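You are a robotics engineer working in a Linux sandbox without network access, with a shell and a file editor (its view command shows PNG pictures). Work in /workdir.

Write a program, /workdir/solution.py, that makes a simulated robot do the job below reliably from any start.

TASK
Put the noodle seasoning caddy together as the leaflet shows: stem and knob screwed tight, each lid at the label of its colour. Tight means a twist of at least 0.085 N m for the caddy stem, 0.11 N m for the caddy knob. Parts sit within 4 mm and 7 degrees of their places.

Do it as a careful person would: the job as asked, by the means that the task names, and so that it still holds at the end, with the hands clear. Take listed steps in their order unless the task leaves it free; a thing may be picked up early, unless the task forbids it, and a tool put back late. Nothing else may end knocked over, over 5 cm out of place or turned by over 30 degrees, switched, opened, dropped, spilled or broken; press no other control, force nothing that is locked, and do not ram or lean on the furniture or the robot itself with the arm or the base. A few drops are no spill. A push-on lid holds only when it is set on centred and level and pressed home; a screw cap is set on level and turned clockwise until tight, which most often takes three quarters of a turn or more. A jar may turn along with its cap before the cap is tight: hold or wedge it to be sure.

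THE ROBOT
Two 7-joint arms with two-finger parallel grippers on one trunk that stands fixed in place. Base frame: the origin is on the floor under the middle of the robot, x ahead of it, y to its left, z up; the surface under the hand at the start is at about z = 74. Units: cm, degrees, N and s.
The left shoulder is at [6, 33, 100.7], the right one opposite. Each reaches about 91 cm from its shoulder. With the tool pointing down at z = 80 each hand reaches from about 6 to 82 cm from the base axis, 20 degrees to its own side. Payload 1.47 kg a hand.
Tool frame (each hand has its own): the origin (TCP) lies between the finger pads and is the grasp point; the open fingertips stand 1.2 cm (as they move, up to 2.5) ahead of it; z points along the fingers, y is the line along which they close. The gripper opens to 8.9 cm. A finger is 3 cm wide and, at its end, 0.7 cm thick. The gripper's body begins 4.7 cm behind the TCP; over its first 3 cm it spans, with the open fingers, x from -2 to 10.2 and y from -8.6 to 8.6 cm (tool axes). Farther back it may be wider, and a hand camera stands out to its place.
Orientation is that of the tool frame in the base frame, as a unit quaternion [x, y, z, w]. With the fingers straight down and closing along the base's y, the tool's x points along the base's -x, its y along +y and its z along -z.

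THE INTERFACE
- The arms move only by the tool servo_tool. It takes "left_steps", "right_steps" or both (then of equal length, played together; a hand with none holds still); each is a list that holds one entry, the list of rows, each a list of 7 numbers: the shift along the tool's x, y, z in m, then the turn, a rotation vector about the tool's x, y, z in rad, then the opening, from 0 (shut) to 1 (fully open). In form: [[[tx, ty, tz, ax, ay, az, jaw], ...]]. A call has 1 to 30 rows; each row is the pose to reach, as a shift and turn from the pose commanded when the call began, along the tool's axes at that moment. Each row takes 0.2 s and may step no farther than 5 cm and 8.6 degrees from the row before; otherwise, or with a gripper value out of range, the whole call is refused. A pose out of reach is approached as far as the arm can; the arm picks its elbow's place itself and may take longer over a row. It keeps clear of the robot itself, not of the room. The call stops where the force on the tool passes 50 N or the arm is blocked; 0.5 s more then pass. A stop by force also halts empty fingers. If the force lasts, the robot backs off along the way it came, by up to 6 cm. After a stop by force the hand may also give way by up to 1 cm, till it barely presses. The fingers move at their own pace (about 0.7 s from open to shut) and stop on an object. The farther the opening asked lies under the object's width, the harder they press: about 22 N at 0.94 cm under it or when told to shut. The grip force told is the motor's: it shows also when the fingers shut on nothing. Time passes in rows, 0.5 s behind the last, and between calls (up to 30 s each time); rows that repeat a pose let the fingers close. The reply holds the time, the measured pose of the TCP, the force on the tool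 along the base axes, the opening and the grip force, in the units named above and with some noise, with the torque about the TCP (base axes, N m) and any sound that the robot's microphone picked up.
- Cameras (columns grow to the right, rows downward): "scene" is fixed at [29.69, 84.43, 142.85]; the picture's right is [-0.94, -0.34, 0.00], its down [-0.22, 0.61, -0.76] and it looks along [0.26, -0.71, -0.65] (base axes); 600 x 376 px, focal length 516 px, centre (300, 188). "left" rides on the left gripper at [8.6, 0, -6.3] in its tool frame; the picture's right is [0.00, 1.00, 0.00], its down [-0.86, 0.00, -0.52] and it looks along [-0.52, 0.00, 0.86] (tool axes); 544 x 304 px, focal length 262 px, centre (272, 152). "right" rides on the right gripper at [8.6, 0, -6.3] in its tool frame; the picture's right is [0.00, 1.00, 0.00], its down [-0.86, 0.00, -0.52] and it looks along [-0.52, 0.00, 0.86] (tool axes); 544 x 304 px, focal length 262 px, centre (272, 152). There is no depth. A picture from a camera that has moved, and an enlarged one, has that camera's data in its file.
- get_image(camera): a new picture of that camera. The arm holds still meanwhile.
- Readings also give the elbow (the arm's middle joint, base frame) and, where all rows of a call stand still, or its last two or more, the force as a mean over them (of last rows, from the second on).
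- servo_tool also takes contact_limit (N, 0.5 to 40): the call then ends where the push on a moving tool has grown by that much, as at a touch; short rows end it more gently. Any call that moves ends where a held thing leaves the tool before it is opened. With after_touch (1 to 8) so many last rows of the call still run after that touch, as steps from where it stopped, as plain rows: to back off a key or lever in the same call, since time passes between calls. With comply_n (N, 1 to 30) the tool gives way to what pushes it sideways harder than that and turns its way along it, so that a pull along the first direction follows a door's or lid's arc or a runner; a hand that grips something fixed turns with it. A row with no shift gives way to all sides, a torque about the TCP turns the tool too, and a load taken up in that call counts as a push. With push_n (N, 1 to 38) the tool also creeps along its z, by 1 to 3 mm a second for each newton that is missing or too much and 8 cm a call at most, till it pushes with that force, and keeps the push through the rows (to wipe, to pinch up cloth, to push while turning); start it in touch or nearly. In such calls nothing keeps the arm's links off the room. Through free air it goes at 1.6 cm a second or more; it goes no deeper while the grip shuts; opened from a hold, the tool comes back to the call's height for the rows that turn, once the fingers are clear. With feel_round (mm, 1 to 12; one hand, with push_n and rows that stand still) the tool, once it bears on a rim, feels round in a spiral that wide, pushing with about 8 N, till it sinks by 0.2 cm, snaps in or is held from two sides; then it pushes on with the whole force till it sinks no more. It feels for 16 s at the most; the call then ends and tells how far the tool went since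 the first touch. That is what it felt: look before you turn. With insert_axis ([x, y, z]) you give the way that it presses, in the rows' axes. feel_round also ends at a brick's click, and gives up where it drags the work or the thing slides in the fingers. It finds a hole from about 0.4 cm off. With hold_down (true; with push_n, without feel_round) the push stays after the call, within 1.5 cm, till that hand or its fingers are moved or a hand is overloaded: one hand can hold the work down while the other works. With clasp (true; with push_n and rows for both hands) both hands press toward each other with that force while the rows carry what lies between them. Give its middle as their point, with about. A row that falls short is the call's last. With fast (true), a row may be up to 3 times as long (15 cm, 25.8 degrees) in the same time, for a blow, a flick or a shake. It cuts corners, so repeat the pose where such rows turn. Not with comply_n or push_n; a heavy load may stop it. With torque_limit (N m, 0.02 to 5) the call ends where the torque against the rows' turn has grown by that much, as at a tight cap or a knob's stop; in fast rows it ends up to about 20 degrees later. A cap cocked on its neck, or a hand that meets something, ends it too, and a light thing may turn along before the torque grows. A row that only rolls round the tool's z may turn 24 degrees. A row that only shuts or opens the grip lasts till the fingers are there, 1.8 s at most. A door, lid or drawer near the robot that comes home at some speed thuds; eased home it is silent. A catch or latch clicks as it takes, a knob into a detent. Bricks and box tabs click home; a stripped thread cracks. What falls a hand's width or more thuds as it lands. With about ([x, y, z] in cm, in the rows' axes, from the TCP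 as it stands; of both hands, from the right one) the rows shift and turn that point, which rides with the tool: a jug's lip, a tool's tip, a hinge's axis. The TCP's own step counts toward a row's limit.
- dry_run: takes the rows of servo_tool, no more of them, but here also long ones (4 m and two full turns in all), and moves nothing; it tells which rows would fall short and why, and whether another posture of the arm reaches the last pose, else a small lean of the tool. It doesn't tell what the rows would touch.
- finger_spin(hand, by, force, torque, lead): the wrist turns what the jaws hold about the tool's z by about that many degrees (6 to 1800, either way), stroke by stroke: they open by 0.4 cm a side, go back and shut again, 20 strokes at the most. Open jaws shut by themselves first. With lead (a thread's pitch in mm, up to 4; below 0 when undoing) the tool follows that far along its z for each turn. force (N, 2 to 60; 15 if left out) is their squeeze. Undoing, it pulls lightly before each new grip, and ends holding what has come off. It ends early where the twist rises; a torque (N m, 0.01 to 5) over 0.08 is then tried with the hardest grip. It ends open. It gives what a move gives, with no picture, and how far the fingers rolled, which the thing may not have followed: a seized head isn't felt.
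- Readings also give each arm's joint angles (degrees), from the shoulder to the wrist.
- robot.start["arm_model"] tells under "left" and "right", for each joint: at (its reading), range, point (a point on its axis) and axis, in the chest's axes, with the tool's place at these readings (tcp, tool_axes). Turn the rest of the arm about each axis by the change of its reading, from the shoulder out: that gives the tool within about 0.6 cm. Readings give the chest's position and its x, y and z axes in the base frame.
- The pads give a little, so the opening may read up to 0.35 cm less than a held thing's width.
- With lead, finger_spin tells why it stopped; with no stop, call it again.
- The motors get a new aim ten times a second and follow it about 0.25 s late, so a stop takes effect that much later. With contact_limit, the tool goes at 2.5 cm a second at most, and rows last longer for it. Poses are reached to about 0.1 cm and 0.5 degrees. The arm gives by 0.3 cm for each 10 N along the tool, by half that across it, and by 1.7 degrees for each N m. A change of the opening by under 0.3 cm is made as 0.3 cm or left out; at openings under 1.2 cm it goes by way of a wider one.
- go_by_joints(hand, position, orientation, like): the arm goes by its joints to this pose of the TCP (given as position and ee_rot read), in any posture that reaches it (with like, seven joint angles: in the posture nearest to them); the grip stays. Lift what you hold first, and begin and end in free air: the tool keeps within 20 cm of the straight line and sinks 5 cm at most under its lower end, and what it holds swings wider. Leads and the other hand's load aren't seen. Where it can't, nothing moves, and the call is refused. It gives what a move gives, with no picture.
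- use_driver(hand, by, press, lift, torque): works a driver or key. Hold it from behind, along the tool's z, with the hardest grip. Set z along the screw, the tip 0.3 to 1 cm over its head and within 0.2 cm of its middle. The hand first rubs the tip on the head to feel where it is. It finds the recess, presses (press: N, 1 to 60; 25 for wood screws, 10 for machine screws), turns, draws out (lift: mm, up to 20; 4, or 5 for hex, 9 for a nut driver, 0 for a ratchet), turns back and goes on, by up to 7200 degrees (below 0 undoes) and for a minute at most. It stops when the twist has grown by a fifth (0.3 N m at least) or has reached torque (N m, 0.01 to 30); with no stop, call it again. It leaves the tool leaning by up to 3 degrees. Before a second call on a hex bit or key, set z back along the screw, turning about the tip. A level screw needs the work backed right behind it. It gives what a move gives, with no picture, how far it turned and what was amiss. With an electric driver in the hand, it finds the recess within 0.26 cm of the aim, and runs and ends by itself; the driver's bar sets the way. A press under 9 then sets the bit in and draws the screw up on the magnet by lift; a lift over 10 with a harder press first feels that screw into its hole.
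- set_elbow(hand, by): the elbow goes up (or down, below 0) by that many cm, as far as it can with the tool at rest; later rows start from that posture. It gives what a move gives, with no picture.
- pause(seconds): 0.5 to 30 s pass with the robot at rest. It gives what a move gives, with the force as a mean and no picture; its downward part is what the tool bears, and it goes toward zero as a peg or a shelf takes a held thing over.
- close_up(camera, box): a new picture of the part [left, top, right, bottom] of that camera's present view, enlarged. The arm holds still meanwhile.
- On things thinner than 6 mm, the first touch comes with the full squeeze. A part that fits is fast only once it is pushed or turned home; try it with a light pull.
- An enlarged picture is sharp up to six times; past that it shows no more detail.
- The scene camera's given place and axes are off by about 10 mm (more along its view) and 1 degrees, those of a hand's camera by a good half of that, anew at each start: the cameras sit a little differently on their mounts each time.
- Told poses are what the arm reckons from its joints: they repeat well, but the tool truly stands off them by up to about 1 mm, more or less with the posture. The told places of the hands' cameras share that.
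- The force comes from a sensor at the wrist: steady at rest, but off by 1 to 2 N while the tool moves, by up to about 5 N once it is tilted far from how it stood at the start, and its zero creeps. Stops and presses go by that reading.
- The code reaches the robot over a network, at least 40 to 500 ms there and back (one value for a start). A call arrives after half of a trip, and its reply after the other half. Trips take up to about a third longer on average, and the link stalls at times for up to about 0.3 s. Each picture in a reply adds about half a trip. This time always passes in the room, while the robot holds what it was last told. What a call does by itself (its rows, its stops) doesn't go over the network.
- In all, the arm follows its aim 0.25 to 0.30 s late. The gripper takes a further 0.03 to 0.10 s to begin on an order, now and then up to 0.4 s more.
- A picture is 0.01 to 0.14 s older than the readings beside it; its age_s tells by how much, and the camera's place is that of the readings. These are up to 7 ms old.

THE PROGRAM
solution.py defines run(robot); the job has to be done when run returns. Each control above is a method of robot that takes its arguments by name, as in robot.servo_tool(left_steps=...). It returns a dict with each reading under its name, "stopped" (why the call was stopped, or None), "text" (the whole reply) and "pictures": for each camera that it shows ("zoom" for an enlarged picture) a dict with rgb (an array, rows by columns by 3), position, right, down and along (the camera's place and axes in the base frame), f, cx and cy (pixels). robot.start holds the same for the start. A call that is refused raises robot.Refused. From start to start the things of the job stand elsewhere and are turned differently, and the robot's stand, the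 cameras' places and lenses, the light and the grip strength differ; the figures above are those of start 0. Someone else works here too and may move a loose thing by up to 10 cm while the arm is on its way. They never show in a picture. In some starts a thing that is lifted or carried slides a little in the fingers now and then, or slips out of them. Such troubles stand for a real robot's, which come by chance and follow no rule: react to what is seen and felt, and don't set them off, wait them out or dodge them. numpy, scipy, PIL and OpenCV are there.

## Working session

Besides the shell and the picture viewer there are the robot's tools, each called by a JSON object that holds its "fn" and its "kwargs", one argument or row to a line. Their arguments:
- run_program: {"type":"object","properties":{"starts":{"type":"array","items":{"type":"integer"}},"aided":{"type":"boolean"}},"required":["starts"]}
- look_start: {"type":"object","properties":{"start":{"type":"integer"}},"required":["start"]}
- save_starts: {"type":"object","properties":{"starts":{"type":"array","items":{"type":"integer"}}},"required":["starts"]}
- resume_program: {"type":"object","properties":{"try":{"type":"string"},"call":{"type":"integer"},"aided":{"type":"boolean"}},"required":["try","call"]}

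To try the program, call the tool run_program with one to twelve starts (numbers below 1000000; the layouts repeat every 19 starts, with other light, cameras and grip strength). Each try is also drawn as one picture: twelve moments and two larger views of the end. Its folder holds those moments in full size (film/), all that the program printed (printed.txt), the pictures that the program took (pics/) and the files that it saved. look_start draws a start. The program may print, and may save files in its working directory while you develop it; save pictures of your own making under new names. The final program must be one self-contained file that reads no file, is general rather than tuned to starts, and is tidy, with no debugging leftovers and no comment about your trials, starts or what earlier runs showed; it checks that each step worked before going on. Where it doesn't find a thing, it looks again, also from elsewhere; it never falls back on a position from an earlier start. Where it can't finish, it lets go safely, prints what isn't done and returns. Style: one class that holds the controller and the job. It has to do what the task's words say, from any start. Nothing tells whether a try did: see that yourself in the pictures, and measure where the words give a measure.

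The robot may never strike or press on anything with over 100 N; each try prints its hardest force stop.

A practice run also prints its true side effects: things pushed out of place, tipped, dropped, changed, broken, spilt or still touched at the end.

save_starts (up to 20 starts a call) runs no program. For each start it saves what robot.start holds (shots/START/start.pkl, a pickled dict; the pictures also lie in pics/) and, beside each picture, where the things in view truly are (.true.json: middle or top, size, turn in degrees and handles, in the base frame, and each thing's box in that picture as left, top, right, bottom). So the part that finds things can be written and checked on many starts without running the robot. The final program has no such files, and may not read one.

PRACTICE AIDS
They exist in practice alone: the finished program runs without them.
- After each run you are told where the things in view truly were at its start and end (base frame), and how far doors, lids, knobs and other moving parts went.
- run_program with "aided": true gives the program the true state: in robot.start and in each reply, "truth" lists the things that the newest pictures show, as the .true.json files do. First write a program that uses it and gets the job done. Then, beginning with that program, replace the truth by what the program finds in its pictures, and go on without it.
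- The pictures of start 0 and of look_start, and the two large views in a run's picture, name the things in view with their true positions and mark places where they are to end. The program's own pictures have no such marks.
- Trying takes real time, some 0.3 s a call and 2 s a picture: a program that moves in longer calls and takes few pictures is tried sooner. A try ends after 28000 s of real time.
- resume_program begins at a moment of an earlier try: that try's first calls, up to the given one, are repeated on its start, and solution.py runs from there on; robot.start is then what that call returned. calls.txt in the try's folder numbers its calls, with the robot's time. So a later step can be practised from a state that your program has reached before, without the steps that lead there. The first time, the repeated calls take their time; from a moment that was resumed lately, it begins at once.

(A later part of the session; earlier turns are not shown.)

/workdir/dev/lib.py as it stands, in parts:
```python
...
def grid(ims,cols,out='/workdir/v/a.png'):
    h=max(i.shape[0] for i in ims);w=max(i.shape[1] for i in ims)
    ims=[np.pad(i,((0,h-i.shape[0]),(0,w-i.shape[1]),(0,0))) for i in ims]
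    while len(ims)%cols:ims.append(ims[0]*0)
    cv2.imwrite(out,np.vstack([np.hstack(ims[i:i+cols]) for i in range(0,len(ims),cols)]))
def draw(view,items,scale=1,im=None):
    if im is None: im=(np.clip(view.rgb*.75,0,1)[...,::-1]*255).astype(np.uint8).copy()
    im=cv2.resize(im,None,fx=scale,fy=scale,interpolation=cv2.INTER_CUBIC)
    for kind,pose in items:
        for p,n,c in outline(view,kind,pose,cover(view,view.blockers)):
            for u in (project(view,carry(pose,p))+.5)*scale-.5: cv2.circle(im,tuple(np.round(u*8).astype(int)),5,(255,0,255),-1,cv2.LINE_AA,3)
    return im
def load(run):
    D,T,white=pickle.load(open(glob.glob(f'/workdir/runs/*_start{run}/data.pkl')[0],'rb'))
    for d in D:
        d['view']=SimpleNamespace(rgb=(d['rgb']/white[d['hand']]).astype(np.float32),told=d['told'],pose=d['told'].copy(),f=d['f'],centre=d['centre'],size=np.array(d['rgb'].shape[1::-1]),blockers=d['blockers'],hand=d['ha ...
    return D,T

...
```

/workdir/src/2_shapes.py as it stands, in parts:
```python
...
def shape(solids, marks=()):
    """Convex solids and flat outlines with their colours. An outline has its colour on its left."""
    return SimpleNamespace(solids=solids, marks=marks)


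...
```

{"fn": "run_program", "kwargs": {
  "starts": [0,2],
  "aided": true
}}

```text
start 0: the program ran to its end; ended at 178 s after 78 calls; force stops 0; side effects: none; picture: runs/012_start0/film.png
truly, at the start (base frame, cm): caddy tray middle [52.8, 23.7, 75.5], turned -165.0 degrees; seasoning pot middle [63.8, 40.7, 77.4], turned -61.0 degrees; red pot lid middle [57.6, -9.2, 74.8], turned 119.0 degrees; stopper spoon middle [72.8, 13.1, 74.9], turned 19.0 degrees; seasoning pot middle [72.6, 50.1, 77.4], turned -77.0 degrees; yellow pot lid middle [45.2, 4.9, 74.8], turned 140.0 degrees; stopper spoon middle [44.3, -2.2, 74.9], turned -6.0 degrees; seasoning pot middle [42.4, 40.8, 77.4], turned 139.0 degrees; blue pot lid middle [46.4, -18.7, 74.8], turned 74.0 degrees; stopper spoon middle [72.2, 19.6, 74.9], turned -90.0 degrees; seasoning pot middle [54.7, 43.1, 77.4], turned 101.0 degrees; green pot lid middle [55.5, 5.7, 74.8], turned 82.0 degrees; stopper spoon middle [76.8, -7.9, 74.9], turned -6.0 degrees; caddy stem middle [68.3, 7.3, 80.3], turned -99.0 degrees; caddy knob middle [71.6, 33.6, 75.7], turned -127.0 degrees; spoon block middle [69.5, -10.5, 77.9], turned -90.0 degrees
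truly, at the end (base frame, cm): caddy tray middle [52.8, 23.7, 75.5], turned -165.0 degrees; seasoning pot middle [63.8, 40.7, 77.4], turned -61.0 degrees; red pot lid middle [57.6, -9.2, 74.8], turned 119.0 degrees; stopper spoon middle [72.8, 13.1, 74.9], turned 19.0 degrees; seasoning pot middle [72.6, 50.1, 77.4], turned -77.0 degrees; yellow pot lid middle [45.2, 4.9, 74.8], turned 140.0 degrees; stopper spoon middle [44.3, -2.2, 74.9], turned -6.0 degrees; seasoning pot middle [42.4, 40.8, 77.4], turned 139.0 degrees; blue pot lid middle [46.4, -18.7, 74.8], turned 74.0 degrees; stopper spoon middle [72.2, 19.6, 74.9], turned -90.0 degrees; seasoning pot middle [54.7, 43.1, 77.4], turned 101.0 degrees; green pot lid middle [55.5, 5.7, 74.8], turned 82.0 degrees; stopper spoon middle [76.8, -7.9, 74.9], turned -6.0 degrees; caddy stem middle [68.3, 7.3, 80.3], turned -99.0 degrees; caddy knob middle [71.6, 33.6, 75.7], turned -127.0 degrees; spoon block middle [69.5, -10.5, 77.9], turned -90.0 degrees

start 2: the program ran to its end; ended at 183 s after 81 calls; force stops 0; side effects: none; picture: runs/012_start2/film.png
truly, at the start (base frame, cm): caddy tray middle [43.4, 19.4, 75.5], turned -94.0 degrees; seasoning pot middle [39.0, 38.5, 77.4], turned -133.0 degrees; red pot lid middle [42.3, -9.5, 74.8], turned 97.0 degrees; stopper spoon middle [60.0, 15.9, 74.9], turned 1.0 degrees; seasoning pot middle [26.0, 28.9, 77.4], turned -84.0 degrees; yellow pot lid middle [27.5, -0.7, 74.8], turned 170.0 degrees; stopper spoon middle [50.8, -23.5, 74.9], turned 37.0 degrees; seasoning pot middle [47.7, 51.1, 77.4], turned 165.0 degrees; blue pot lid middle [32.4, -10.3, 74.8], turned -30.0 degrees; stopper spoon middle [59.5, -3.2, 74.9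], turned 4.0 degrees; seasoning pot middle [58.7, 53.4, 77.4], turned -133.0 degrees; green pot lid middle [41.5, 0.4, 74.8], turned -13.0 degrees; stopper spoon middle [44.5, -18.6, 75.2], turned -65.0 degrees; caddy stem middle [48.4, 0.6, 80.3], turned -98.0 degrees; caddy knob middle [55.6, 37.2, 75.7], turned 167.0 degrees; spoon block middle [54.5, -10.5, 77.9], turned -90.0 degrees
truly, at the end (base frame, cm): caddy tray middle [43.4, 19.4, 75.5], turned -94.0 degrees; seasoning pot middle [39.0, 38.5, 77.4], turned -133.0 degrees; red pot lid middle [42.3, -9.5, 74.8], turned 97.0 degrees; stopper spoon middle [60.0, 15.9, 74.9], turned 1.0 degrees; seasoning pot middle [26.0, 28.9, 77.4], turned -84.0 degrees; yellow pot lid middle [27.5, -0.7, 74.8], turned 170.0 degrees; stopper spoon middle [50.8, -23.5, 74.9], turned 37.0 degrees; seasoning pot middle [47.7, 51.1, 77.4], turned 165.0 degrees; blue pot lid middle [32.4, -10.3, 74.8], turned -30.0 degrees; stopper spoon middle [59.5, -3.2, 74.9], turned 4.0 degrees; seasoning pot middle [58.7, 53.4, 77.4], turned -133.0 degrees; green pot lid middle [41.5, 0.4, 74.8], turned -13.0 degrees; stopper spoon middle [44.5, -18.6, 75.2], turned -65.0 degrees; caddy stem middle [48.4, 0.6, 80.3], turned -98.0 degrees; caddy knob middle [55.6, 37.2, 75.7], turned 167.0 degrees; spoon block middle [54.5, -10.5, 77.9], turned -90.0 degrees
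```

```bash
cd /workdir; cat runs/012*/log.txt | cut -c1-330; cat >> dev/lib.py <<'EOF'
def load2(run):
    d=pickle.load(open(sorted(glob.glob(f'/workdir/runs/{run}/data.pkl'))[-1],'rb'))
    d['V']=[SimpleNamespace(rgb=(v['rgb']/d['white'][v['hand']]).astype(np.float32),size=np.array(v['rgb'].shape[1::-1]),maps={},raw=v['rgb'],**{k:x for k,x in v.items() if k!='rgb'}) for v in d['views']]
    return d
EOF
python -c "
import sys;sys.path.insert(0,'dev')
from lib import *
ims=[]
for s in (0,2):
  d=load2(f'012_start{s}')
  for v in d['V'][-8:]: ims.append(draw(v,[t for t in d['things'] if t[0]=='spoon'],.75))
grid(ims,4)
"
```

```text
[35] recognise [0, 7] missing [] tray(53,24) leaflet(81,27) block(70,-11) red(58,-10) yellow(46,5) green(56,6) blue(47,-19) pot(54,44) pot(72,51) pot(64,41) pot(42,41) knob(72,34) stem(68,7) spoon(74,10) spoon(45,-5) spoon(77,-11) spoon(70,20)
[70] mount left [ 0.43 -0.1   0.26] [-0.11 -0.17  1.22]
[110] mount right [-0.35  0.05  0.98] [-0.03 -1.02  0.74]
[110] recognise [0, 7] missing [] tray(53,24) leaflet(81,28) block(69,-11) red(58,-9) yellow(45,5) green(55,6) blue(46,-19) pot(72,50) pot(55,43) pot(64,41) pot(42,41) knob(72,34) stem(68,7) spoon(74,11) spoon(70,20) spoon(76,-10) spoon(44,-4)
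[110] ['green', 'yellow', 'blue', 'red']
[129]   call set_elbow None ['left hand out of reach, approached as far as the arm can: row 1']
[136]   refit spoon [22, 23] True 0.94 [73.52 10.8  75.09] axis [ 0.31 -0.94  0.15] err [-0.05 -0.   -0.17]
[146]   refit spoon [24, 25] True 0.90 [69.75 19.66 75.12] axis [-0.99  0.01  0.14] err [-0.02  0.04 -0.14]
[166]   refit spoon [26, 27] True 0.70 [ 76.46 -10.32  75.21] axis [-0.14 -0.98  0.16] err [ 0.01 -0.03 -0.08]
[177]   refit spoon [28, 29] True 0.79 [43.98 -4.63 75.24] axis [-0.16 -0.98  0.13] err [ 0.06 -0.03  0.03]
[177] min right elbow y -32.61 pictures 30
[38] recognise [0, 7] missing [] tray(44,19) leaflet(69,32) block(55,-11) red(43,-10) yellow(28,-1) green(42,0) blue(33,-10) pot(48,51) pot(39,38) pot(59,53) pot(26,29) knob(56,37) stem(49,0) spoon(60,13) spoon(53,-25) spoon(47,-18) spoon(60,-6)
[54]   call set_elbow None ['left hand out of reach, approached as far as the arm can: row 1']
[59]   call set_elbow None ['left hand out of reach, approached as far as the arm can: row 1']
[76] mount left [-0.3   0.39  0.21] [ 0.4  -0.03  0.27]
[90]   call set_elbow None ['right hand out of reach, approached as far as the arm can: row 1']
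[117] mount right [ 0.05  0.31 -1.17] [-0.24 -0.11 -0.02]
[117] recognise [0, 7] missing [] tray(43,20) leaflet(68,32) block(55,-10) red(42,-9) yellow(27,-1) green(41,0) blue(32,-10) pot(26,29) pot(39,39) pot(48,51) pot(59,53) knob(56,37) stem(48,1) spoon(60,14) spoon(52,-25) spoon(60,-5) spoon(47,-18)
[117] ['green', 'yellow', 'blue', 'red']
[137]   call set_elbow None ['left hand out of reach, approached as far as the arm can: row 1']
[144]   refit spoon [22, 23] True 0.90 [60.02 13.5  74.95] axis [ 0.01 -0.99  0.14] err [ 0.    0.03 -0.3 ]
[162]   refit spoon [24, 25] True 0.86 [ 52.28 -25.37  75.11] axis [ 0.6  -0.79  0.13] err [ 0.01  0.07 -0.12]
[172]   refit spoon [26, 27] True 0.81 [59.7  -5.43 75.09] axis [ 0.07 -0.99  0.13] err [ 0.03  0.19 -0.12]
[183]   refit spoon [28, 29] True 0.75 [ 46.76 -17.38  75.03] axis [0.91 0.4  0.09] err [ 0.02  0.24 -0.4 ]
[183] min right elbow y -35.2 pictures 30
```

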